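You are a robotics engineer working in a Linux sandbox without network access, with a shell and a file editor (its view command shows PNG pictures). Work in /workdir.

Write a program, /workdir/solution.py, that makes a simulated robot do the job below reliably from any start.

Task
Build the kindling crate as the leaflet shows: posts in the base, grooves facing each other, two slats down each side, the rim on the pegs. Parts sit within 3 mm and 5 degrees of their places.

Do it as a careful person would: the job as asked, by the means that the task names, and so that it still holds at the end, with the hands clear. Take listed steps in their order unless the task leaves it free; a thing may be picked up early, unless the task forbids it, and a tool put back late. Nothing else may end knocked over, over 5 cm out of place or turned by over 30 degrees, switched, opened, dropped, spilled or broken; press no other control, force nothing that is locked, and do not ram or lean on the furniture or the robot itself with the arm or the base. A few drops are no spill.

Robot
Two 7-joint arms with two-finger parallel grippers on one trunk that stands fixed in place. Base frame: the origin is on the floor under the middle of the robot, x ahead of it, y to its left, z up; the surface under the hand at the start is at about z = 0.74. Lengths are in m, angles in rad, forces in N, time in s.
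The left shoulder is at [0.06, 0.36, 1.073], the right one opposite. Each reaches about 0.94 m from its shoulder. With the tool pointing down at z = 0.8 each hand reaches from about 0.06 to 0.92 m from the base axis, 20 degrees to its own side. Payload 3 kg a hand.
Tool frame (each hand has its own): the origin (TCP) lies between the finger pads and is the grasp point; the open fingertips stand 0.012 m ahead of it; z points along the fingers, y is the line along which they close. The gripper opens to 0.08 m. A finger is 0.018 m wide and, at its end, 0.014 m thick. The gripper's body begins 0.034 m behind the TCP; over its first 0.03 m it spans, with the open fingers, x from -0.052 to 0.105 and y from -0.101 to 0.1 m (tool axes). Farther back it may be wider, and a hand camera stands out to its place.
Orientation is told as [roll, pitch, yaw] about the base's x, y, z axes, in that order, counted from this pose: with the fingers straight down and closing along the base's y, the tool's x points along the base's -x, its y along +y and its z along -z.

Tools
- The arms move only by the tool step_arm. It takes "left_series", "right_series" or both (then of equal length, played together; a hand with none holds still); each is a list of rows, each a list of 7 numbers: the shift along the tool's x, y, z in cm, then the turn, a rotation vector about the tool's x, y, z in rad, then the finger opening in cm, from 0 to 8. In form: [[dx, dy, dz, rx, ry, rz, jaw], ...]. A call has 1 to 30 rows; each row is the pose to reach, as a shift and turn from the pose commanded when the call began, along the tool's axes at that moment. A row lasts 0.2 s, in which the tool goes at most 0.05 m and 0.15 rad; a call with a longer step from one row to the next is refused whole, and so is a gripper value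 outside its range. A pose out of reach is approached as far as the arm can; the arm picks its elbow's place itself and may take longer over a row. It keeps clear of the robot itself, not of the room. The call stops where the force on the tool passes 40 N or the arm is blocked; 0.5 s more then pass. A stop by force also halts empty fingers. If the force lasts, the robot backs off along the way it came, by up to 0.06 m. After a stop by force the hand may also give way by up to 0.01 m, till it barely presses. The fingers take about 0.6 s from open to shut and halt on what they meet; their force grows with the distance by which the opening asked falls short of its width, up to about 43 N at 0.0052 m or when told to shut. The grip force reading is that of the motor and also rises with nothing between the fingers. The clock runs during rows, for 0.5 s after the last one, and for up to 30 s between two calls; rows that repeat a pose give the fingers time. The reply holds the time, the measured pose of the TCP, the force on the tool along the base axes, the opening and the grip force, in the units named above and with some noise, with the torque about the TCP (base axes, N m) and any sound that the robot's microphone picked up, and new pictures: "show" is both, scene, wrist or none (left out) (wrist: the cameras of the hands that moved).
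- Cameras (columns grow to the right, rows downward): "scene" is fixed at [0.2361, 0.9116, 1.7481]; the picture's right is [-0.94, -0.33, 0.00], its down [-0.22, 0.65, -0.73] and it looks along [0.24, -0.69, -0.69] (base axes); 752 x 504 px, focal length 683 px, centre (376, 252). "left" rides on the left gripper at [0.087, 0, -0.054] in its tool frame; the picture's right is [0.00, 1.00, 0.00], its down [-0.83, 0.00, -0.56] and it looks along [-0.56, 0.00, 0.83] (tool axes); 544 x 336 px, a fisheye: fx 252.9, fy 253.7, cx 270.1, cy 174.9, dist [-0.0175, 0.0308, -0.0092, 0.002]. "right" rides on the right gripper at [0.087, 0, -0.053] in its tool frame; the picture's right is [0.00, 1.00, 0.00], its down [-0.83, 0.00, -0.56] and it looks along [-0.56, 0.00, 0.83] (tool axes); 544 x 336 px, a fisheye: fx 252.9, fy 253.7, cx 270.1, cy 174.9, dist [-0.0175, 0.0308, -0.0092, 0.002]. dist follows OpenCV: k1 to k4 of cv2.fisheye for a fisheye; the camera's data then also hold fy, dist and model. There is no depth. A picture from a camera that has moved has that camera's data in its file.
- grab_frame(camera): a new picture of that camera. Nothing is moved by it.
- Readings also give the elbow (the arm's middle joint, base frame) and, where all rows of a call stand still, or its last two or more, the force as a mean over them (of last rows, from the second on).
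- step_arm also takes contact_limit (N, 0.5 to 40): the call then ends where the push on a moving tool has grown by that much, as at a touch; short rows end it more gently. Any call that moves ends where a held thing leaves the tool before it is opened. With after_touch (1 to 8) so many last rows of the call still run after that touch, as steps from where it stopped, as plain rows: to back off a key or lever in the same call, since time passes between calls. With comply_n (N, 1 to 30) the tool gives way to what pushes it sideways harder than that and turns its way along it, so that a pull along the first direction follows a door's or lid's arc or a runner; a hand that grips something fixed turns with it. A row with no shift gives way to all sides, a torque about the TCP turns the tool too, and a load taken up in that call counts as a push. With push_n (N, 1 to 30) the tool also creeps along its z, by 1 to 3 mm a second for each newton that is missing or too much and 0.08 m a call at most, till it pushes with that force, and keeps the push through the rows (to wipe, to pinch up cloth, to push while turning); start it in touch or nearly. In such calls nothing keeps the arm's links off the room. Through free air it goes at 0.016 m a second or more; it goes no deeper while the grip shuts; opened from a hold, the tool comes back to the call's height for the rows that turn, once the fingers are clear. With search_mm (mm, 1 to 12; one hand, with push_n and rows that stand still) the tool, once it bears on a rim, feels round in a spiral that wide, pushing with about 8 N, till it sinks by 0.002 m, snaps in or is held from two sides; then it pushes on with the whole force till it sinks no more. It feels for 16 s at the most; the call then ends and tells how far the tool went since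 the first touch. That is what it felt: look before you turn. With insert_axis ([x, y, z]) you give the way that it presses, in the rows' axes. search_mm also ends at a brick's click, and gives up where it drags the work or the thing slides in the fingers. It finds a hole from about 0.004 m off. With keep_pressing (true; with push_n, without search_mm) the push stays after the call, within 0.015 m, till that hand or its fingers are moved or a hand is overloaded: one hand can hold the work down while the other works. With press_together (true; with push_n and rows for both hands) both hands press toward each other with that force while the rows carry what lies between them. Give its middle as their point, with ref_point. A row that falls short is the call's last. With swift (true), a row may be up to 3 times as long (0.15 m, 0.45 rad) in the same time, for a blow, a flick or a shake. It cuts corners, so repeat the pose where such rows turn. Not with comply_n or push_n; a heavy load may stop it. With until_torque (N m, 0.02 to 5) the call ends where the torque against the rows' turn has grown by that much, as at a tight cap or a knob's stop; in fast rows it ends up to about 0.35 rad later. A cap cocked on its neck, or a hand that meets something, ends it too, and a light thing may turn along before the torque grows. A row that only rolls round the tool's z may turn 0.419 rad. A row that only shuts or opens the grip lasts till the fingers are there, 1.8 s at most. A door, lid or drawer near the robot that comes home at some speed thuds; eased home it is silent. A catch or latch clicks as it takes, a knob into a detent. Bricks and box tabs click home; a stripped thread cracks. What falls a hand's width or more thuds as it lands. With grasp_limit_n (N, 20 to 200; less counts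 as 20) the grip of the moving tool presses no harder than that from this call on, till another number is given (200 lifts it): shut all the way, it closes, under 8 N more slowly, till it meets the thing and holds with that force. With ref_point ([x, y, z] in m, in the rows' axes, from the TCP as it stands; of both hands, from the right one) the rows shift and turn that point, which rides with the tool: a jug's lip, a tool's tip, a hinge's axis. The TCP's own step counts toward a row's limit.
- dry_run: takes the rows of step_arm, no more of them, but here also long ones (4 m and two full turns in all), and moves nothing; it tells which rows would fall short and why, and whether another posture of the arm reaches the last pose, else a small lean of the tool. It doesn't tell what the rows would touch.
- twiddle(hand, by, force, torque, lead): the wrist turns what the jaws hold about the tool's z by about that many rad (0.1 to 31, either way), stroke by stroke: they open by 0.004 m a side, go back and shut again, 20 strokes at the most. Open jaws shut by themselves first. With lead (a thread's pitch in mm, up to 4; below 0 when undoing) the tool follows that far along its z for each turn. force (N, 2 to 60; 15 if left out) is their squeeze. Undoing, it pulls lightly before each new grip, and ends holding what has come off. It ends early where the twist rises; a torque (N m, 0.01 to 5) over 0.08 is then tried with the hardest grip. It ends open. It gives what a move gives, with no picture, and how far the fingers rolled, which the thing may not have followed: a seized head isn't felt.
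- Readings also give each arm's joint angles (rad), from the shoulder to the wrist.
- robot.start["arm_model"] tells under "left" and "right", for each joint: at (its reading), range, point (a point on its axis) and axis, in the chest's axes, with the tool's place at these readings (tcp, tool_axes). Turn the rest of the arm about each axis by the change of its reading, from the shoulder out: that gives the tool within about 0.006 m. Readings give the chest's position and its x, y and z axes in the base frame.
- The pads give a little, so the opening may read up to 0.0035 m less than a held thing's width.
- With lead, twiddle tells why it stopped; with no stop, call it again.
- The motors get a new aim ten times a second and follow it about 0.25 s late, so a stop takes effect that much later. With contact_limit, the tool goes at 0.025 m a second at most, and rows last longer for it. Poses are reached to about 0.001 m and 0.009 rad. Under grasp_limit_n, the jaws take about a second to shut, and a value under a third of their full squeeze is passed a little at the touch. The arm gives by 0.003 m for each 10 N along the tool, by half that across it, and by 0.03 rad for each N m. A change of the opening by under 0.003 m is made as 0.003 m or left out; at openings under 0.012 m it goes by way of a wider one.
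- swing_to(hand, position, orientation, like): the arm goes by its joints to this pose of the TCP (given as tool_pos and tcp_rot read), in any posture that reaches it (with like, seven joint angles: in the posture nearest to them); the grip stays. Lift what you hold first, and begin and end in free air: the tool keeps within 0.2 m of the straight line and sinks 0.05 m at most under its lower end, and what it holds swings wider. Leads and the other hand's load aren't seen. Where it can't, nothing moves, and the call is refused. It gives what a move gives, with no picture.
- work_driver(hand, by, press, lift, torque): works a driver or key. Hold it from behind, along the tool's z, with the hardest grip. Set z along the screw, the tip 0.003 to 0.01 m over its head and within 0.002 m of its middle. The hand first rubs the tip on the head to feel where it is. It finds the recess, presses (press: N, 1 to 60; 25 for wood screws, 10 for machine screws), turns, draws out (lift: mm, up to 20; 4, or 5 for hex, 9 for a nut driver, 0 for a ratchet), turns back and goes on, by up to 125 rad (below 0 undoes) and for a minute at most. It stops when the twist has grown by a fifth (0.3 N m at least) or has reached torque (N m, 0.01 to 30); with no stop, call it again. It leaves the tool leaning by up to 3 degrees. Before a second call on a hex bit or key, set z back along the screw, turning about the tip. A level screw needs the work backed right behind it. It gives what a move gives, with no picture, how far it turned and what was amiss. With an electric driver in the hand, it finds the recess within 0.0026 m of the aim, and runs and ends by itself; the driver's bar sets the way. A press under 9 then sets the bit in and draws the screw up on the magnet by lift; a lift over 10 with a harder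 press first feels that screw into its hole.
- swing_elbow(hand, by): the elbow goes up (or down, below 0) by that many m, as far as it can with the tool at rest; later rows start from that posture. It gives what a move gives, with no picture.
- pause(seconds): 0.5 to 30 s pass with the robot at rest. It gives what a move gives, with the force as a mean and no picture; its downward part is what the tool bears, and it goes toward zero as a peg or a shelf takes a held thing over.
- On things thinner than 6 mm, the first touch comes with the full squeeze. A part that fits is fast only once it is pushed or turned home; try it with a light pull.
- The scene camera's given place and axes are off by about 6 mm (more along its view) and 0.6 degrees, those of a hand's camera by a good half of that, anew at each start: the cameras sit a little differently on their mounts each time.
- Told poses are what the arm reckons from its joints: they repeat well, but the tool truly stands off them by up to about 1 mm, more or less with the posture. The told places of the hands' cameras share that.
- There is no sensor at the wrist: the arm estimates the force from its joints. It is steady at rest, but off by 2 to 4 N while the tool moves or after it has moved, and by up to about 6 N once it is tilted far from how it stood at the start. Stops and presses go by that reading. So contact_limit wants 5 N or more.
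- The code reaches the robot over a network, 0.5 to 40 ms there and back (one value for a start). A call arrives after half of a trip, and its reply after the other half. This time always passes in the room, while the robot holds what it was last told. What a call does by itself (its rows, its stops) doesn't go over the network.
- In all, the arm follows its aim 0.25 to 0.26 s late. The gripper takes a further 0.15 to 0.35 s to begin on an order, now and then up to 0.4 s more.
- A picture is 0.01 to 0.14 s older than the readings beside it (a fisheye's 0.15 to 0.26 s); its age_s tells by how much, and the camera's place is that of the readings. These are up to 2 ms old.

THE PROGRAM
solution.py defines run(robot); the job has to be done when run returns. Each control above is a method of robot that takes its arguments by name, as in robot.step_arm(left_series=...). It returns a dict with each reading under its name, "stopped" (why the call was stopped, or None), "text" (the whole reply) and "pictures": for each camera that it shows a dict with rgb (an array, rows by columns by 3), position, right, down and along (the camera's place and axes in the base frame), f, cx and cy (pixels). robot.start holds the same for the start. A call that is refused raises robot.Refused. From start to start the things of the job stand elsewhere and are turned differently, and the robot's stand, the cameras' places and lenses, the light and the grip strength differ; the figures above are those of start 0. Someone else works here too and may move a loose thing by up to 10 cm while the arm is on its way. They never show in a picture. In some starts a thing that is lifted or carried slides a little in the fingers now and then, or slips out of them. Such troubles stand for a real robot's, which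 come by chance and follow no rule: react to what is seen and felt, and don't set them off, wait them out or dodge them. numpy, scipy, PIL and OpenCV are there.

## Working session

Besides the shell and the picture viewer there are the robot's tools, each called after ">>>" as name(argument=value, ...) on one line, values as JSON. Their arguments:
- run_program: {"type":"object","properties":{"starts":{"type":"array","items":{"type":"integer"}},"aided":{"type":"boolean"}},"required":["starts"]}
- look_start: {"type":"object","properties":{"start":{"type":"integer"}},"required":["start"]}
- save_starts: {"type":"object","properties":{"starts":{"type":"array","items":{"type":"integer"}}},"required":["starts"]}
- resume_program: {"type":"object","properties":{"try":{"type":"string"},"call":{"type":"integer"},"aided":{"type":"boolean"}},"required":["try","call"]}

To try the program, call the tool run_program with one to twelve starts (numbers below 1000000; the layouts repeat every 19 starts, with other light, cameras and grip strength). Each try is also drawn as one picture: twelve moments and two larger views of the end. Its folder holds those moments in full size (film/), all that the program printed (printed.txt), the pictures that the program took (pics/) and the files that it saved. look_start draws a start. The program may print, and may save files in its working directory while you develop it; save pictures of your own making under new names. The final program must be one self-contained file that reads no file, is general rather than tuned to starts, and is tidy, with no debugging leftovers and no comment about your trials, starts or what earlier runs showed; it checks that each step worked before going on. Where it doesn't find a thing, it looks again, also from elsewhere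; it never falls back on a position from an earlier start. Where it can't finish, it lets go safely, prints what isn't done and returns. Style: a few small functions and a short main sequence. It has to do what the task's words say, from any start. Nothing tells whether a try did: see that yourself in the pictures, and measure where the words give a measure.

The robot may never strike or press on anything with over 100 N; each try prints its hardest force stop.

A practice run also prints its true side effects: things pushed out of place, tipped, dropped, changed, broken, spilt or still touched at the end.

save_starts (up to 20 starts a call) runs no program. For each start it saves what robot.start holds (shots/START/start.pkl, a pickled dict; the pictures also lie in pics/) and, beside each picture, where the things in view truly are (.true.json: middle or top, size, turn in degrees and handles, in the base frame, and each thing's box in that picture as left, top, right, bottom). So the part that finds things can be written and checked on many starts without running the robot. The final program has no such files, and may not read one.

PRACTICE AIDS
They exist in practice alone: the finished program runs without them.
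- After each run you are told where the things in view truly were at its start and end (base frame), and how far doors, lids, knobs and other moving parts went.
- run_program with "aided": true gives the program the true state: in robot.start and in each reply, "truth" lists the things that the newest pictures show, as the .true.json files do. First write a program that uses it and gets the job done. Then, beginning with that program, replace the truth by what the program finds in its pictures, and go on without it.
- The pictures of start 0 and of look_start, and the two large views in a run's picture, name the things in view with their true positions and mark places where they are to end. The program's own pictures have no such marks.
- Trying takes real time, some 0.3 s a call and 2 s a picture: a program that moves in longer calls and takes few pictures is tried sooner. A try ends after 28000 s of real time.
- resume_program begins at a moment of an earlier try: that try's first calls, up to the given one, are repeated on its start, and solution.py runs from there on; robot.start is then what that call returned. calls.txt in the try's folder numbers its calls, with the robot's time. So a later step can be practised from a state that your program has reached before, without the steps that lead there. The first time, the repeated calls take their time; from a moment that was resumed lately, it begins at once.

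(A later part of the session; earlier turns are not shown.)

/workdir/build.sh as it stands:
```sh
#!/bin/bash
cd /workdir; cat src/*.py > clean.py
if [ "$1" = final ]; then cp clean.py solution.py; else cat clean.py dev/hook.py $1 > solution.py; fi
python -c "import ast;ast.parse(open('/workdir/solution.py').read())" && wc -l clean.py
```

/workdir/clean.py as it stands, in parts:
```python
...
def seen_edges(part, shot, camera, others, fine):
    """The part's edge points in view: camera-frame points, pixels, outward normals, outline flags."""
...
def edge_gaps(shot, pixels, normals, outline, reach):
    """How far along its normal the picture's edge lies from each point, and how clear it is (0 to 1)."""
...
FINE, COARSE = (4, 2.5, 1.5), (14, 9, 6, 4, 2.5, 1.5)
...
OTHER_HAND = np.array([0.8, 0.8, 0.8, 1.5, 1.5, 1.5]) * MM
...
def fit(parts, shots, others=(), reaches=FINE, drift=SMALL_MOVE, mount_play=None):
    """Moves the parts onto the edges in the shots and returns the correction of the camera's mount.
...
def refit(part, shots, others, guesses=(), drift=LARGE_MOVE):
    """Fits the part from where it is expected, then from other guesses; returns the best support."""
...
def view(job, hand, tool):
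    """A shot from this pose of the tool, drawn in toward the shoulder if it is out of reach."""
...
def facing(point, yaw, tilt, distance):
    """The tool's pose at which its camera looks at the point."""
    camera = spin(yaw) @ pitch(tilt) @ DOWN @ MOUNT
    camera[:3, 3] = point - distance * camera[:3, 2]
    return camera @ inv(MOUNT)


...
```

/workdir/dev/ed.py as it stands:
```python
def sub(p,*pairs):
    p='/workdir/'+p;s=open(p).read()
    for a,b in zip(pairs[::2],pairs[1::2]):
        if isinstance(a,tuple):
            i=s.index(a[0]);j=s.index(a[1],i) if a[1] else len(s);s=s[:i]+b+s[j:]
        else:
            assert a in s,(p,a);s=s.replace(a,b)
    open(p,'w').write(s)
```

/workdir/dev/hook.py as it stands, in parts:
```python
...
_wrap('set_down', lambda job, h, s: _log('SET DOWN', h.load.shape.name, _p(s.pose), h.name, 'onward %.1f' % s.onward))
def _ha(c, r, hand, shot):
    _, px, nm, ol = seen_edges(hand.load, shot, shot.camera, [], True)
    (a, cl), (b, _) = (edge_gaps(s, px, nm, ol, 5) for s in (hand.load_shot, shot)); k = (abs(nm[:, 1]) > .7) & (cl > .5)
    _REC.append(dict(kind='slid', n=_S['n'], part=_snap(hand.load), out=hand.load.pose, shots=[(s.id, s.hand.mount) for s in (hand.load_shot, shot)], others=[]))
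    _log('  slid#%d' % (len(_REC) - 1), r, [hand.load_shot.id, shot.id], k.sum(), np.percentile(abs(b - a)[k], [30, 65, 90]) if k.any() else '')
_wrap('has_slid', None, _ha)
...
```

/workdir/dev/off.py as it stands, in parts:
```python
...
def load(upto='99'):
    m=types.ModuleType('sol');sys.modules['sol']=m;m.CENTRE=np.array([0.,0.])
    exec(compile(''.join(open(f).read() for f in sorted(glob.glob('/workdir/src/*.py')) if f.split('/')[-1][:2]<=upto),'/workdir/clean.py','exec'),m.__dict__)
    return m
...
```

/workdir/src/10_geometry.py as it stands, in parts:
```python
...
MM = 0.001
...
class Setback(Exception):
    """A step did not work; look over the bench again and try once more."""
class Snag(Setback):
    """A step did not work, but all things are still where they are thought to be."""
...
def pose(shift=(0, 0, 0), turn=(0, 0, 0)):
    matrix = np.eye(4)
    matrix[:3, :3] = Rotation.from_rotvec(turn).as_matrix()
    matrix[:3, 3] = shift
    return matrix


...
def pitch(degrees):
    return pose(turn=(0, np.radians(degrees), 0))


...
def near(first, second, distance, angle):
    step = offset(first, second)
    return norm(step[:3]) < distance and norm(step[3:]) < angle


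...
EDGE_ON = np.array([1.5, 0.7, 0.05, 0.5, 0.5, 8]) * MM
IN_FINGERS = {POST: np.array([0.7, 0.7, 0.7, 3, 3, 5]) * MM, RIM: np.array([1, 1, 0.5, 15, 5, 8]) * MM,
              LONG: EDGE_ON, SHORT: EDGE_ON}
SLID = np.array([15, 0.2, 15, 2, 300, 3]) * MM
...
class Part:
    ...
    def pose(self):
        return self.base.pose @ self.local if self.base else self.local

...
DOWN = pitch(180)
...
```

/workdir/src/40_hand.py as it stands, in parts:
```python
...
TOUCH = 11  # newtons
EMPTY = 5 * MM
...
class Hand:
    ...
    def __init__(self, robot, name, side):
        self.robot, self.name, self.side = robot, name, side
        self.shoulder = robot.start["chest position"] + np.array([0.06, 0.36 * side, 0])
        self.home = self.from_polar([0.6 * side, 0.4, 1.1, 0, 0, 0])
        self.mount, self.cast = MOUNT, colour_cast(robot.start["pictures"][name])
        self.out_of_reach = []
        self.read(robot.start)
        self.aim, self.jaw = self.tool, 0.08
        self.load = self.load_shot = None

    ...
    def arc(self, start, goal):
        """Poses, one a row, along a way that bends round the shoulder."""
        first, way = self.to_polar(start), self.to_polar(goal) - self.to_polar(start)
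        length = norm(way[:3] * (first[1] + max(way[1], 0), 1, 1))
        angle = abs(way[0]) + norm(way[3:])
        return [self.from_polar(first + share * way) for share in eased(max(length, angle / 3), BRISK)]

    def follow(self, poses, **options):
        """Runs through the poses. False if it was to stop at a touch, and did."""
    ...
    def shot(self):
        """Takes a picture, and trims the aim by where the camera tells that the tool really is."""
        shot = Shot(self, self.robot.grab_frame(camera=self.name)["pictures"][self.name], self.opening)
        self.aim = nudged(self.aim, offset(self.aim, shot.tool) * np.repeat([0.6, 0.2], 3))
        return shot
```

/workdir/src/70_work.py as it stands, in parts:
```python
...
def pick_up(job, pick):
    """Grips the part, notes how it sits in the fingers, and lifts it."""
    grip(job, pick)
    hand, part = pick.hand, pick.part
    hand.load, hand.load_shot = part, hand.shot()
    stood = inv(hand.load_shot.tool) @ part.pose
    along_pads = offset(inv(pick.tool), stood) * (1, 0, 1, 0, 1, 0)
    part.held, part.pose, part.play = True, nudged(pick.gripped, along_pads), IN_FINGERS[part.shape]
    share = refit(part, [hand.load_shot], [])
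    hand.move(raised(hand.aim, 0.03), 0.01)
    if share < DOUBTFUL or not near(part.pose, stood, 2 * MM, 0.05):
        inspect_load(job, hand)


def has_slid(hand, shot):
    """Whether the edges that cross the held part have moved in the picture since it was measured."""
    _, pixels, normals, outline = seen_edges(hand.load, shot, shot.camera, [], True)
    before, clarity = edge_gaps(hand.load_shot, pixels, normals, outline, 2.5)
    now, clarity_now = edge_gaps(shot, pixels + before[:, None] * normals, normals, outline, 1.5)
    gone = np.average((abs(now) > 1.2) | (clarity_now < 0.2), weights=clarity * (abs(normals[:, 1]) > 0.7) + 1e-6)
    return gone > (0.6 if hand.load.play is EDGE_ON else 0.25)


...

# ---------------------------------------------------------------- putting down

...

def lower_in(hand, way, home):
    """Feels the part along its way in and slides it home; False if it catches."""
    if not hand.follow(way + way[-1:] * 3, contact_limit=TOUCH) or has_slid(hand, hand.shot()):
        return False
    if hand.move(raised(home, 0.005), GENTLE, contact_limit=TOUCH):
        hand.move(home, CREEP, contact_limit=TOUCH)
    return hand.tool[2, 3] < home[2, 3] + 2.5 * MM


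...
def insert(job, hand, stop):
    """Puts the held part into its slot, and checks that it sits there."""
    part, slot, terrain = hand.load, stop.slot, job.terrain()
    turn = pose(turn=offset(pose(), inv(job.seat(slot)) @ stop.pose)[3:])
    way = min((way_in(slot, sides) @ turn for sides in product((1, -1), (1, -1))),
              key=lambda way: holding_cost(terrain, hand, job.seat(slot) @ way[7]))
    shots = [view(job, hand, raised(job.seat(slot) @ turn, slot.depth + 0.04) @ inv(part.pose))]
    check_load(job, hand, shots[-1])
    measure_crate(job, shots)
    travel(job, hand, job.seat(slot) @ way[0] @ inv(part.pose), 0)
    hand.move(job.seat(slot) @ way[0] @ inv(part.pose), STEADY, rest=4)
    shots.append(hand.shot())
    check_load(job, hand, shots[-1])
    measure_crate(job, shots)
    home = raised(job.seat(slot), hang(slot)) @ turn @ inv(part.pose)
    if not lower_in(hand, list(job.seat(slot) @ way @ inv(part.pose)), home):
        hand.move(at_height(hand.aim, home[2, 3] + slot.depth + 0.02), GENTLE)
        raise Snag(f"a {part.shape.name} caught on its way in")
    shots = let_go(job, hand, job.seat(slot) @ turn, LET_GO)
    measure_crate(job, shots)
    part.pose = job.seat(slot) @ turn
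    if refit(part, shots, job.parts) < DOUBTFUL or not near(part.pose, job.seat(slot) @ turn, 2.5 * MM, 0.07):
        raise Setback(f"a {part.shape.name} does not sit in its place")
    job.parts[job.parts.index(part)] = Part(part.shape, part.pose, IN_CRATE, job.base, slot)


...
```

```bash
cd /workdir && cat runs/mock0/log.txt | head -90; ls runs; cat dev/off.py dev/lay.py dev/mont.py
```

```text
[0 0s] TAKE STOCK from shot 1
[42 73s]     base (0.5180 -0.0999 0.7490 | -0.0 0.0 4.0) 
[42 73s]     rim (0.6990 0.2690 0.7478 | 0.0 0.1 37.0) 
[42 73s]     post (0.5779 0.0620 0.8028 | -0.0 0.2 63.0) 
[42 73s]     post (0.5070 0.1020 0.8028 | -0.0 -0.2 -118.1) 
[42 73s]     post (0.3929 0.3771 0.8025 | 0.0 0.1 55.3) 
[42 73s]     post (0.5080 0.2708 0.8029 | 0.0 0.1 -61.3) 
[42 73s]     long slat (0.7397 -0.0060 0.7622 | 0.1 -0.0 91.0) 
[42 73s]     long slat (0.7657 -0.3148 0.7622 | 0.1 -0.0 33.0) 
[42 73s]     long slat (0.5939 -0.3037 0.7620 | 0.0 0.0 82.0) 
[42 73s]     long slat (0.3740 -0.3989 0.7619 | -0.0 -0.0 70.0) 
[42 73s]     short slat (0.7757 -0.1930 0.7620 | 0.0 -0.0 83.9) 
[42 73s]     short slat (0.4131 -0.2428 0.7620 | -0.1 0.0 159.0) 
[42 73s]     short slat (0.4858 -0.3237 0.7622 | 0.0 0.0 34.0) 
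[42 73s]     short slat (0.6180 -0.4759 0.7619 | 0.0 0.0 126.1) 
[42 73s]     stock#14 mounts [-0.6  0.3  1.2  0.9  0.7  2.6] [-0.9  2.8 -2.1  2.3 -4.8  1.8]
[42 73s] PICK post (0.5779 0.0620 0.8028 | -0.0 0.2 63.0) left cost 4.1 grasp (0.0000 0.0000 0.0330 | 0.0 -0.0 -90.0)
[45 78s]   refit#15 post  [17] sup 0.81 [ 0.1 -0.1  0.1 -0.2 -1.4 -0.5]
[48 80s]   refit#16 post  [17, 18] sup 0.83 [-0.2  0.2  0.1  3.5  2.7  0.7]
[50 82s]    guarded 10 pos [0.578, 0.062, 0.836] F [0, 0, 0] w 0.05
[51 82s]   gripped w 0.035625000000000004 F 0
[52 82s]   refit#17 post held [19] sup 0.75 [ 0.2  0.  -0.1 -0.4  0.4 -1. ]
[53 83s] INSERT post [-100.   65.   56.] left polar [-0.85  0.54  0.84 -0.    0.   -1.44]
[56 91s]   slid#18 False [19, 20] 37 [0.01 0.15 0.16]
[56 91s]   crate#19 [20] hits 0.99/108 [-0.2 -0.   0.1 -0.1 -0.4  1.1]
[59 94s]   slid#20 False [19, 21] 37 [0.02 0.13 3.06]
[59 94s]   crate#21 [20, 21] hits 0.99/197 [ 0.1 -0.1  0.  -0.3 -0.6 -0.7]
[60 98s]    guarded 20 pos [0.4312, -0.0464, 0.8523] F [0, 0, 0] w 0.035625000000000004
[61 102s]    guarded 20 pos [0.4139, -0.0421, 0.8518] F [0, 0, 0] w 0.035625000000000004
[62 104s]    guarded 12 pos [0.4132, -0.0421, 0.8458] F [0, 0, 0] w 0.035625000000000004
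[63 104s]   slid#22 False [19, 22] 37 [0.01 0.49 4.06]
[64 105s]    guarded 1 pos [0.4132, -0.0421, 0.8428] F [0, 0, 0] w 0.035625000000000004
[65 105s]    guarded 4 pos [0.4132, -0.0421, 0.8378] F [0, 0, 0] w 0.035625000000000004
[71 110s]   crate#23 [23, 24] hits 0.99/151 [ 0.1 -0.1 -0.   0.1 -0.1 -0.8]
[71 110s]   refit#24 post  [23, 24] sup 0.73 [-0.6 -0.1 -0.6 -0.2  0.4  1.4]
[71 110s] PICK post (0.5070 0.1020 0.8028 | -0.0 -0.2 -118.1) left cost 4.1 grasp (-0.0000 -0.0000 0.0330 | 0.0 -0.0 -0.0)
[73 113s]   refit#25 post  [25] sup 0.91 [ 0.1  0.1  0.3  2.2 -0.4  2.9]
[76 115s]   refit#26 post  [25, 26] sup 0.88 [-0.1 -0.1 -0.2  0.7 -0.6 -2.1]
[78 117s]    guarded 11 pos [0.507, 0.102, 0.8359] F [0, 0, 0] w 0.05
[79 118s]   gripped w 0.035625000000000004 F 0
[80 118s]   refit#27 post held [27] sup 0.88 [ 0.1 -0.  -0.1 -0.3  1.9  0.6]
[81 119s] INSERT post [100.  65.  56.] left polar [-0.61  0.68  0.84 -0.    0.   -1.67]
[84 123s]   slid#28 False [27, 28] 35 [0.01 0.13 0.14]
[84 123s]   crate#29 [28] hits 0.99/104 [-0.3 -0.   0.2  0.3 -0.6  1.6] [ 0.  0. -0.]
[87 126s]   slid#30 False [27, 29] 35 [0.01 0.02 0.09]
[87 126s]   crate#31 [28, 29] hits 1.00/188 [ 0.3  0.2  0.   0.4  0.1 -0.7] [-0.  0. -0.]
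[88 130s]    guarded 20 pos [0.6088, -0.0461, 0.8528] F [0, 0, 0] w 0.035625000000000004
[89 134s]    guarded 20 pos [0.6131, -0.0287, 0.8524] F [0, 0, 0] w 0.035625000000000004
[90 137s]    guarded 12 pos [0.6131, -0.028, 0.8464] F [0, 0, 0] w 0.035625000000000004
[91 137s]   slid#32 False [27, 30] 35 [0.01 1.09 1.1 ]
[92 137s]    guarded 1 pos [0.6131, -0.028, 0.8434] F [0, 0, 0] w 0.035625000000000004
[93 138s]    guarded 4 pos [0.6131, -0.028, 0.8384] F [0, 0, 0] w 0.035625000000000004
[99 142s]   crate#33 [31, 32] hits 0.85/374 [ 0.   0.  -0.2 -0.2  0.1 -0.6] [ 0.1  0.1 -3.2]
[99 142s]   refit#34 post  [31, 32] sup 0.92 [-0.2 -0.1 -0.   0.2  0.5  2.8]
[99 142s] PICK post (0.5080 0.2708 0.8029 | 0.0 0.1 -61.3) left cost 4.2 grasp (-0.0000 0.0000 0.0330 | 0.0 -0.0 -90.0)
[101 145s]   refit#35 post  [33] sup 0.82 [-0.2  0.2 -0.  -0.4  0.4  4.8]
[104 147s]   refit#36 post  [33, 34] sup 0.83 [ 0.1 -0.   0.1 -0.4 -0.9 -0.6]
[106 149s]    guarded 10 pos [0.5079, 0.2709, 0.8359] F [0, 0, 0] w 0.05
[107 149s]   gripped w 0.035625000000000004 F 0
[108 149s]   refit#37 post held [35] sup 0.80 [ 0.1 -0.  -0.1 -0.3  0.2  0.2]
[109 150s] INSERT post [-100.  -65.   56.] left polar [-0.97  0.64  0.84  0.   -0.    0.26]
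[112 158s]   slid#38 False [35, 36] 37 [0.   0.16 0.18]
[112 158s]   crate#39 [36] hits 0.86/257 [-0.3 -0.2  0.4  0.6  0.7  1.2] [0.1 0.2 2.8] [ 0.1  0.  -1.5]
[115 161s]   slid#40 False [35, 37] 37 [0.01 0.06 3.04]
[115 161s]   crate#41 [36, 37] hits 0.89/347 [ 0.2 -0.  -0.3  0.3  0.1 -0.3] [0.  0.2 1.6] [ 0.2  0.1 -2.1]
[116 165s]    guarded 20 pos [0.427, -0.1543, 0.8524] F [0, 0, 0] w 0.035625000000000004
[117 169s]    guarded 20 pos [0.4227, -0.1716, 0.8519] F [0, 0, 0] w 0.035625000000000004
[118 172s]    guarded 12 pos [0.4228, -0.1723, 0.8459] F [0, 0, 0] w 0.035625000000000004
[119 172s]   slid#42 True [35, 38] 37 [0.02 0.9  4.11]
[120 173s] PRINT Trying again: a post caught on its way in.
[121 173s] INSERT post [-100.  -65.   56.] left polar [-0.97  0.64  0.84  0.    0.    0.26]
[123 175s]   slid#43 False [35, 39] 37 [0.   0.15 0.18]
[123 175s]   crate#44 [39] hits 0.86/256 [-0.1  0.   0.2  0.1  0.6 -0. ] [-0.1  0.2  2.7] [ 0.1  0.1 -2.5]
[126 178s]   slid#45 False [35, 40] 37 [0.01 0.05 3.05]
[126 178s]   crate#46 [39, 40] hits 0.89/346 [ 0.2 -0.  -0.2 -0.  -0.  -0.4] [-0.2  0.2  1.3] [ 0.1  0.2 -2.8]
[127 182s]    guarded 20 pos [0.4271, -0.1543, 0.8523] F [0, 0, 0] w 0.035625000000000004
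[128 186s]    guarded 20 pos [0.4228, -0.1717, 0.8519] F [0, 0, 0] w 0.035625000000000004
[129 189s]    guarded 12 pos [0.4228, -0.1723, 0.8459] F [0, 0, 0] w 0.035625000000000004
[130 189s]   slid#47 True [35, 41] 37 [0.02 0.89 4.11]
[131 190s] PRINT Trying again: a post caught on its way in.
[132 190s] INSERT post [-100.  -65.   56.] left polar [-0.97  0.64  0.84  0.    0.    0.26]
[134 192s]   slid#48 False [35, 42] 37 [0.   0.16 0.18]
[134 192s]   crate#49 [42] hits 0.86/256 [-0.   0.   0.2 -0.1  0.4  0.2] [-0.2  0.2  0.5] [ 0.1  0.2 -3.6]
[137 195s]   slid#50 False [35, 43] 37 [0.01 0.05 3.04]
[137 195s]   crate#51 [42, 43] hits 0.89/346 [ 0.  -0.  -0.1 -0.2 -0.1 -0.5] [-0.2  0.2 -0.8] [ 0.1  0.2 -3.8]
[138 199s]    guarded 20 pos [0.4272, -0.1543, 0.8524] F [0, 0, 0] w 0.035625000000000004
[139 203s]    guarded 20 pos [0.4228, -0.1716, 0.852] F [0, 0, 0] w 0.035625000000000004
[140 206s]    guarded 12 pos [0.4228, -0.1723, 0.846] F [0, 0, 0] w 0.035625000000000004
[141 206s]   slid#52 True [35, 44] 37 [0.02 0.89 4.11]
[142 207s] PRINT Trying again: a post caught on its way in.
002_start1
003_start0
004_start0
005_start0
006_start1
006_start10
006_start12
006_start15
006_start17
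006_start3
006_start5
006_start7
006_start8
006_start9
007_start0
007_start1
007_start6
008_start6
009_start6
010_start0
010_start3
010_start6
010_start8
mock0
mock8
import sys,glob,pickle,types,time
import numpy as np
np.set_printoptions(precision=2,suppress=True,linewidth=190)
def load(upto='99'):
    m=types.ModuleType('sol');sys.modules['sol']=m;m.CENTRE=np.array([0.,0.])
    exec(compile(''.join(open(f).read() for f in sorted(glob.glob('/workdir/src/*.py')) if f.split('/')[-1][:2]<=upto),'/workdir/clean.py','exec'),m.__dict__)
    return m
NAMES={'crate base':'BASE','crate rim':'RIM','grooved post':'POST','long slat':'LONG','short slat':'SHORT'}
def true_parts(m,T):
    return [m.Part(getattr(m,NAMES[t['name']]),m.pose(t['centre'],(0,0,np.radians(t['yaw']))),m.ON_BENCH) for t in T if t['name'] in NAMES]
class H:
    def __init__(s,m,n): s.mount=m.MOUNT.copy();s.name=n
def survey(m,st):
    S=pickle.load(open(f'/workdir/runs/006_start{st}/shots.pkl','rb'))[:19]
    hands={n:H(m,n) for n in('left','right')}
    hands['left'].cast=m.colour_cast(S[0]);hands['right'].cast=m.colour_cast(S[1])
    return hands,[m.Shot(hands[s['hand']],s,.08) for s in S if s['hand']!='scene'],S[0]['truth']
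def draw(m,shot,parts,scale=2,fine=True):
    import cv2
    im=cv2.resize(np.ascontiguousarray(255*shot.layers[...,2::-1]**(1/m.GAMMA)).astype(np.uint8),None,fx=scale,fy=scale,interpolation=cv2.INTER_CUBIC)
    for p in parts:
        pts,px,n,o=m.seen_edges(p,shot,shot.camera,parts,fine)
        if not len(px): continue
        g,c=m.edge_gaps(shot,px,n,o,2)
        for q,gg,cc in zip(px,g,c):
            cv2.circle(im,tuple(((q+.5)*scale*16-8).astype(int)),20,(0,200,0) if abs(gg)<.9 and cc>.5 else (0,0,255),-1,cv2.LINE_AA,4)
    return im
STARTS=[1,3,5,7,8,9,10,12,15,17]
import json,pickle,numpy as np,cv2
def truth(s):
    out={}
    for c in ['scene','left','right']:
        for t in json.load(open(f'/workdir/shots/{s}/pics/000_{c}.true.json'))['things']:
            out[(t['name'],tuple(t['centre']))]=t
    return list(out.values())
if __name__=='__main__':
    ims=[]
    for s in range(20):
        T=truth(s); d=pickle.load(open(f'shots/{s}/start.pkl','rb'))
        sz={}
        for t in T: sz.setdefault(t['name'],[]).append((tuple(t['size']),t['tilt'],tuple(t['foot_top_z'])))
        b=[t for t in T if t['name']=='crate base'][0]
        print(s,b['centre'],b['yaw'],{k:(len(v),set(v)) for k,v in sz.items()} if s<3 else {k[:7]:(len(v),[x[0] for x in set(v)]) for k,v in sz.items()},b['foot_top_z'], d['pictures']['scene']['position'],d['pictures']['left']['f'])
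        im=np.full((300,400,3),255,np.uint8)
        for t in T:
            c=np.array(t['centre'][:2]);a=np.radians(t['yaw']);R=np.array([[np.cos(a),-np.sin(a)],[np.sin(a),np.cos(a)]])
            P=c+(np.array([[1,1],[1,-1],[-1,-1],[-1,1]])*np.array(t['size'][:2])/2)@R.T
            px=np.stack([200-P[:,1]*330,330-P[:,0]*330],1)
            cv2.polylines(im,[(px*16).astype(np.int32)],True,{'crate base':(0,0,255),'crate rim':(0,150,0)}.get(t['name'],(0,0,0)),1,cv2.LINE_AA,4)
        cv2.putText(im,str(s),(5,20),0,.7,(0,0,0));cv2.rectangle(im,(0,0),(399,299),(128,128,128))
        ims.append(im)
    cv2.imwrite('view/lay.png',np.vstack([np.hstack(ims[i*4:i*4+4]) for i in range(5)]))
import sys,pickle,cv2,numpy as np
def mont(ims,cols,out,scale=1):
    ims=[cv2.resize(i,None,fx=scale,fy=scale,interpolation=cv2.INTER_CUBIC if scale>1 else cv2.INTER_AREA) for i in ims]
    while len(ims)%cols: ims.append(ims[0]*0)
    cv2.imwrite(out,np.vstack([np.hstack(ims[i:i+cols]) for i in range(0,len(ims),cols)]))
if __name__=='__main__':
    S=pickle.load(open(sys.argv[1]+'/shots.pkl','rb'))
    idx=eval(sys.argv[2]) if len(sys.argv)>2 else range(len(S))
    ims=[]
    for i in idx:
        im=np.ascontiguousarray(S[i]['rgb'][:,:,::-1]);cv2.putText(im,str(i),(3,15),0,.5,(0,255,255));ims.append(im)
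    mont(ims,int(sys.argv[3]) if len(sys.argv)>3 else 3,'/workdir/view/m.png',float(sys.argv[4]) if len(sys.argv)>4 else 1)
```

View /workdir/start0/pics/000_scene.png

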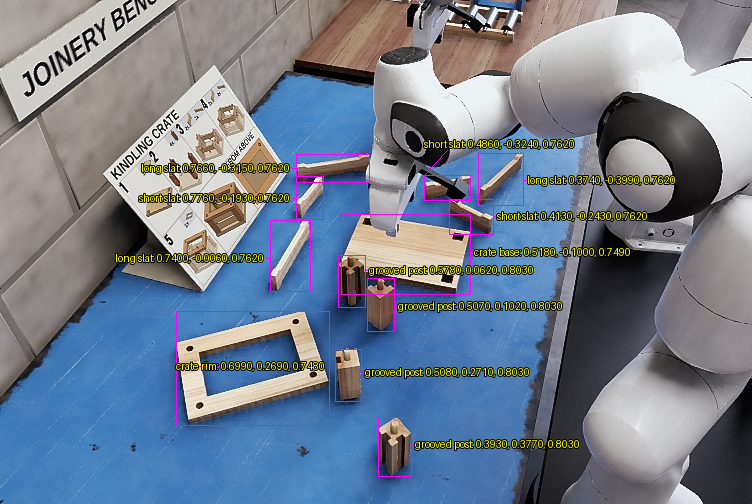

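```bash
cd /workdir && export OMP_NUM_THREADS=1 && python - <<'E'
import sys;sys.path.insert(0,'dev')
from ed import sub
sub('src/40_hand.py',"self.load = self.load_shot = None","self.load, self.load_shots = None, []")
sub('src/70_work.py',
"""    hand.load, hand.load_shot = part, hand.shot()
    stood = inv(hand.load_shot.tool) @ part.pose""","""    hand.load, hand.load_shots = part, [hand.shot()]
    stood = inv(hand.load_shots[0].tool) @ part.pose""",
"refit(part, [hand.load_shot], [])","refit(part, hand.load_shots, [])",
("def has_slid","# ---------------------------------------------------------------- putting down"),'''def has_slid(job, hand, shot):
    """Whether the edges that cross the held part have moved in the picture since it was measured."""
    _, pixels, normals, outline = seen_edges(hand.load, shot, shot.camera, job.parts, True)
    for earlier in hand.load_shots:
        before, clarity = edge_gaps(earlier, pixels, normals, outline, 2.5)
        now, clarity_now = edge_gaps(shot, pixels + before[:, None] * normals, normals, outline, 1.5)
        gone = np.average((abs(now) > 1.2) | (clarity_now < 0.2), weights=clarity * (abs(normals[:, 1]) > 0.7) + 1e-6)
        if gone < (0.6 if hand.load.play is EDGE_ON else 0.3):
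            return False
    return True


def inspect_load(job, hand):
    """Shows the held part to the other hand's camera, to find how it has slid or swung on the pads."""
    other, part, expected = job.hands[hand is job.hands[0]], hand.load, hand.load.pose
    own = view(job, hand, pose((0.5, 0.08 * hand.side, 0.97)) @ pitch(10) @ DOWN)
    lookout = facing(hand.aim[:3, 3] - (0, 0, 0.03), hand.side * np.pi / 2, -28, 0.34)
    other.jaw = 0.08
    other.follow(other.arc(other.aim, lookout) + [lookout] * 4)
    side = other.shot()
    side.tool = own.tool
    part.play = SLID
    refit(part, [side], [], [pitch(swing) @ part.pose for swing in (12, -12, 25, -25, 40, -40, 60, -60, 80, -80)])
    fit([part], [side, own], (), COARSE, OTHER_HAND)
    part.play = IN_FINGERS[part.shape]
    hand.load_shots = [own] + hand.load_shots * bool(near(part.pose, expected, 1.5 * MM, 0.02))


def check_load(job, hand, shot):
    if hand.opening < EMPTY:
        raise Setback(f"a {hand.load.shape.name} slipped out of the fingers")
    if has_slid(job, hand, shot):
        hand.load_shots.append(shot)
        inspect_load(job, hand)
        raise Snag(f"a {hand.load.shape.name} slid in the fingers")
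    fit([hand.load], [shot], job.parts)


''',
"def lower_in(hand,","def lower_in(job, hand,",
"""    if not hand.follow(way + way[-1:] * 3, contact_limit=TOUCH) or has_slid(hand, hand.shot()):
        return False
""","""    if not hand.follow(way + way[-1:] * 3, contact_limit=TOUCH):
        return False
    if hand.load.play is EDGE_ON and has_slid(job, hand, hand.shot()):
        return False
""","if not lower_in(hand,","if not lower_in(job, hand,")
sub('dev/hook.py',"def _ha(c, r, hand, shot):","def _ha(c, r, job, hand, shot):","hand.load_shot,","hand.load_shots[0],","hand.load_shot.id","hand.load_shots[0].id")
E
./build.sh; (timeout 560 python dev/mock.py 0 > /tmp/m0.txt 2>&1 & timeout 560 python dev/mock.py 8 > /tmp/m8.txt 2>&1; wait); cat /tmp/m0.txt /tmp/m8.txt
```

```text
1285 clean.py
[124] Trying again: a post does not sit in its place.
[142] Trying again: not every part was found.
[163] Trying again: not every part was found.
[183] Trying again: not every part was found.
[202] Trying again: not every part was found.
[223] Trying again: not every part was found.
calls 226 pics 77 real 45 cpu 45 seated 2
== start 0  score 3
[113] Trying again: a post slid in the fingers.
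[209] Trying again: a long slat slid in the fingers.
[222] Trying again: a long slat slid in the fingers.
[235] Trying again: a long slat slid in the fingers.
[248] Trying again: a long slat slid in the fingers.
[261] Trying again: a long slat slid in the fingers.
[274] Trying again: a long slat slid in the fingers.
calls 278 pics 73 real 36 cpu 36 seated 4
== start 8  score 4
```

```bash
cd /workdir && grep -n -A12 "^\[11[0-9] .*guarded 12" runs/mock0/log.txt | head -30; grep -A45 "PICK long" runs/mock8/log.txt | head -50
```

```text
66:[116 172s]    guarded 12 pos [0.4228, -0.1723, 0.8459] F [0, 0, 0] w 0.035625000000000004
67-[117 172s]    guarded 1 pos [0.4228, -0.1723, 0.8429] F [0, 0, 0] w 0.035625000000000004
68-[118 173s]    guarded 4 pos [0.4228, -0.1723, 0.8379] F [0, 0, 0] w 0.035625000000000004
69-[124 177s]   crate#40 [36, 37] hits 0.84/497 [-0.   0.  -0.  -1.1 -0.5 -0.5] [-0.4  0.1  3.7] [0.2 0.1 3. ]
70-[124 177s]   refit#41 post  [36, 37] sup 0.72 [    0.3    -0.8    -0.9     6.2     3.3 -1570. ]
71-[124 177s] PRINT Trying again: a post does not sit in its place.
72-[124 177s] TAKE STOCK from shot 38
73-[142 206s]     base (0.5181 -0.1000 0.7489 | -0.0 0.0 4.0) 
74-[142 206s]     rim (0.6990 0.2690 0.7477 | 0.0 0.0 37.0) 
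75-[142 206s]     long slat (0.7400 -0.0060 0.7619 | 0.1 -0.0 91.0) 
76-[142 206s]     long slat (0.7661 -0.3148 0.7621 | 0.1 -0.0 33.1) 
77-[142 206s]     long slat (0.5941 -0.3039 0.7621 | 0.1 0.0 82.0) 
78-[142 206s]     long slat (0.3742 -0.3988 0.7621 | -0.0 0.0 70.2) 
[186 267s] PICK long slat (0.6889 -0.0920 0.7621 | 0.1 -0.0 82.0) right cost 4.3 grasp (-0.0090 0.0000 0.0120 | 0.0 20.0 0.0)
[191 280s]   refit#57 long slat  [53] sup 0.93 [ 0.  -0.2 -0.   0.1 -0.1  0.5]
[194 283s]   refit#58 long slat  [53, 54] sup 0.73 [ 0.1  0.2 -0.1  0.2 -0.   0. ]
[196 284s]    guarded 7 pos [0.6877, -0.1009, 0.774] F [0, 0, 0] w 0.026000000000000002
[197 285s]   gripped w 0.012 F 0
[198 285s]   refit#59 long slat held [55] sup 0.47 [ 0.  -0.   0.   0.  -0.   0.5]
[199 286s] INSERT long slat [  0. -65.  31.] right polar [ 0.56  0.75  0.79 -0.2  -0.29  1.76]
[202 292s]   slid#60 True [55, 56] 4 [0.1 0.1 0.1]
[209 304s]   refit#61 long slat held [58] sup 0.85 [-0.1  0.   0.  -0.1 -1.   0.1]
[209 304s]   INSPECT [-0.1  0.   0.3 -0.1 -1.4  0. ]
[209 304s] PRINT Trying again: a long slat slid in the fingers.
[210 304s] INSERT long slat [  0. -65.  31.] right polar [ 0.56  0.75  0.79 -0.2  -0.29  1.76]
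[215 316s]   slid#62 True [57, 59] 4 [0.16 0.16 0.17]
[222 329s]   refit#63 long slat held [61] sup 0.85 [-0.   0.  -0.3 -0.1  0.4  0.1]
[222 329s]   INSPECT [-0.   0.   0.  -0.1  0.  -0. ]
[222 329s] PRINT Trying again: a long slat slid in the fingers.
[223 329s] INSERT long slat [  0. -65.  31.] right polar [ 0.56  0.75  0.79 -0.2  -0.29  1.76]
[228 341s]   slid#64 True [60, 62] 4 [0.16 0.16 0.17]
[235 354s]   refit#65 long slat held [64] sup 0.85 [-0.   0.  -0.3 -0.1  0.4  0.1]
[235 354s]   INSPECT [ 0.   0.   0.  -0.1  0.  -0. ]
[235 354s] PRINT Trying again: a long slat slid in the fingers.
[236 354s] INSERT long slat [  0. -65.  31.] right polar [ 0.56  0.75  0.79 -0.2  -0.29  1.76]
[241 366s]   slid#66 True [63, 65] 4 [0.16 0.16 0.17]
[248 379s]   refit#67 long slat held [67] sup 0.85 [-0.   0.  -0.3 -0.1  0.4  0.1]
[248 379s]   INSPECT [-0.   0.  -0.  -0.1 -0.  -0. ]
[248 379s] PRINT Trying again: a long slat slid in the fingers.
[249 379s] INSERT long slat [  0. -65.  31.] right polar [ 0.56  0.75  0.79 -0.2  -0.29  1.76]
[254 391s]   slid#68 True [66, 68] 4 [0.16 0.16 0.17]
[261 404s]   refit#69 long slat held [70] sup 0.85 [-0.   0.  -0.3 -0.1  0.4  0.1]
[261 404s]   INSPECT [-0.   0.   0.  -0.1  0.  -0. ]
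[261 404s] PRINT Trying again: a long slat slid in the fingers.
[262 404s] INSERT long slat [  0. -65.  31.] right polar [ 0.56  0.75  0.79 -0.2  -0.29  1.76]
[267 416s]   slid#70 True [69, 71] 4 [0.16 0.16 0.17]
[274 428s]   refit#71 long slat held [73] sup 0.85 [-0.   0.  -0.3 -0.1  0.4  0.1]
[274 428s]   INSPECT [-0.   0.   0.  -0.1  0.  -0. ]
[274 428s] PRINT Trying again: a long slat slid in the fingers.
```

```bash
cd /workdir/dev && export OMP_NUM_THREADS=1 && python rp.py mock8 60 && cp ../view/a.png ../view/b.png && grep -n "held" ../runs/007_start0/log.txt | head -40; ls ../runs/010_start0; cat ../runs/010_start0/printed.txt | tail
```

```text
23:[53 108s]   refit#18 post held [19] sup 0.92 [ 0.  -0.3 -1.4 13.2 -1.  10.1]
25:[58 120s]   refit#19 post held [21] sup 0.85 [-0.4  0.2  0.7 -0.   2.1 -7.6]
27:[61 123s]   refit#21 post held [22] sup 0.82 [ 0.   0.  -0.1 -0.7 -3.2  0.3]
30:[63 125s]   refit#23 post held [23] sup 0.79 [-0.1  0.1  0.1 -1.   2.  -5.5]
33:[65 127s]   refit#25 post held [24] sup 0.80 [-0.1 -0.   0.1  0.4  0.3  0.8]
36:[67 128s]   refit#27 post held [25] sup 0.81 [ 0.  -0.  -0.1 -0.3 -0.4  1.3]
39:[69 130s]   refit#29 post held [26] sup 0.78 [-0.   0.   0.  -0.7  0.3 -1.5]
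42:[71 132s]   refit#31 post held [27] sup 0.79 [ 0.1  0.  -0.1  0.1 -0.4 -0.3]
45:[73 133s]   refit#33 post held [28] sup 0.80 [-0.1 -0.   0.1  1.1  0.6  2.2]
49:[75 136s]   refit#35 post held [29] sup 0.83 [-0.1 -0.  -0.2  0.2 -5.1  0.8]
60:[93 157s]   refit#40 post held [34] sup 0.71 [0.4 0.2 0.4 1.6 5.  6.6]
62:[98 165s]   refit#41 post held [36] sup 0.77 [-0.1 -0.  -0.4  2.1  2.1 -3.2]
64:[101 168s]   refit#43 post held [37] sup 0.77 [ 0.1  0.1  0.2 -1.6  5.7 -4. ]
67:[103 170s]   refit#45 post held [38] sup 0.70 [-0.1 -0.  -0.4  0.3 -9.2  3.5]
70:[105 172s]   refit#47 post held [39] sup 0.70 [-0.   0.  -0.  -0.3 -0.9 -0.4]
73:[107 174s]   refit#49 post held [40] sup 0.70 [-0.1  0.   0.1  0.6  1.2 -0.4]
76:[109 176s]   refit#51 post held [41] sup 0.72 [-0.   0.  -0.  -0.1 -0.4 -0.2]
79:[111 177s]   refit#53 post held [42] sup 0.78 [ 0.   0.1  0.3  0.7 -5.7 -9.4]
82:[113 179s]   refit#55 post held [43] sup 0.72 [-0.  -0.2 -0.3 -0.3  6.4 12.8]
86:[115 182s]   refit#57 post held [44] sup 0.73 [ 0.   0.  -0.1  0.2 -2.9 -2.9]
97:[133 203s]   refit#62 post held [49] sup 0.83 [-0.4  0.5  0.  -2.9  2.3 -2.2]
99:[138 214s]   refit#63 post held [51] sup 0.82 [ -0.1   0.1   0.   -0.5   0.8 -16.4]
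101:[141 217s]   refit#65 post held [52] sup 0.87 [ 0.   0.1 -0.2  1.  -5.9 -3.5]
104:[143 219s]   refit#67 post held [53] sup 0.88 [-0.  -0.4  0.1  1.1  4.2 29.3]
107:[145 221s]   refit#69 post held [54] sup 0.87 [ 0.1 -0.1 -0.  -0.5 -2.7  7.2]
110:[147 223s]   refit#71 post held [55] sup 0.85 [-0.1  0.   0.1 -0.5  0.7  0. ]
113:[149 224s]   refit#73 post held [56] sup 0.81 [  0.1   0.3   0.    2.4   1.3 -25.6]
116:[151 226s]   refit#75 post held [57] sup 0.87 [-0.  -0.3 -0.1 -1.8 -0.2 21.7]
119:[153 228s]   refit#77 post held [58] sup 0.83 [ 0.1 -0.1 -0.  -0.8 -2.1  5.2]
123:[155 230s]   refit#79 post held [59] sup 0.69 [ -0.    0.2  -0.2   2.5  -3.5 -16.2]
134:[174 256s]   refit#84 post held [64] sup 0.83 [-0.8  0.3  0.   8.1  5.4 -0.3]
136:[179 266s]   refit#85 post held [66] sup 0.86 [ 0.1 -0.1  0.  -2.7 -4.1  5.3]
138:[182 270s]   refit#87 post held [67] sup 0.65 [ 0.2  0.  -0.3  1.5 -7.5  1. ]
141:[184 272s]   refit#89 post held [68] sup 0.83 [-0.2 -0.   0.3 -0.2  4.2 -1.7]
144:[186 274s]   refit#91 post held [69] sup 0.84 [ 0.   0.   0.  -0.6 -0.1 -1.1]
147:[188 275s]   refit#93 post held [70] sup 0.85 [-0.  -0.   0.1  0.4  1.   2.3]
150:[190 277s]   refit#95 post held [71] sup 0.84 [ 0.1  0.  -0.2  0.3 -2.  -2.3]
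153:[192 279s]   refit#97 post held [72] sup 0.86 [-0.  -0.   0.1 -0.5  1.1  0.8]
156:[194 280s]   refit#99 post held [73] sup 0.83 [ 0.   0.  -0.  -0.3 -0.2 -1.1]
160:[196 283s]   refit#101 post held [74] sup 0.59 [-0.   0.  -0.   0.1 -0.9 -1.6]
film
film.png
log.txt
pics
printed.txt
solution.py

Traceback (most recent call last):
  File "solution.py", line 1364, in run
    _b.print('calls', _S['n'], 'pics', _S['pics'], 'real %.0f cpu %.0f' % (_time.time() - t0, _time.process_time() - c0), 'seated', sum(bool(p.slot) for p in _S['job'].parts))
                                                                                                                                                              ~~^^^^^^^
KeyError: 'job'
```

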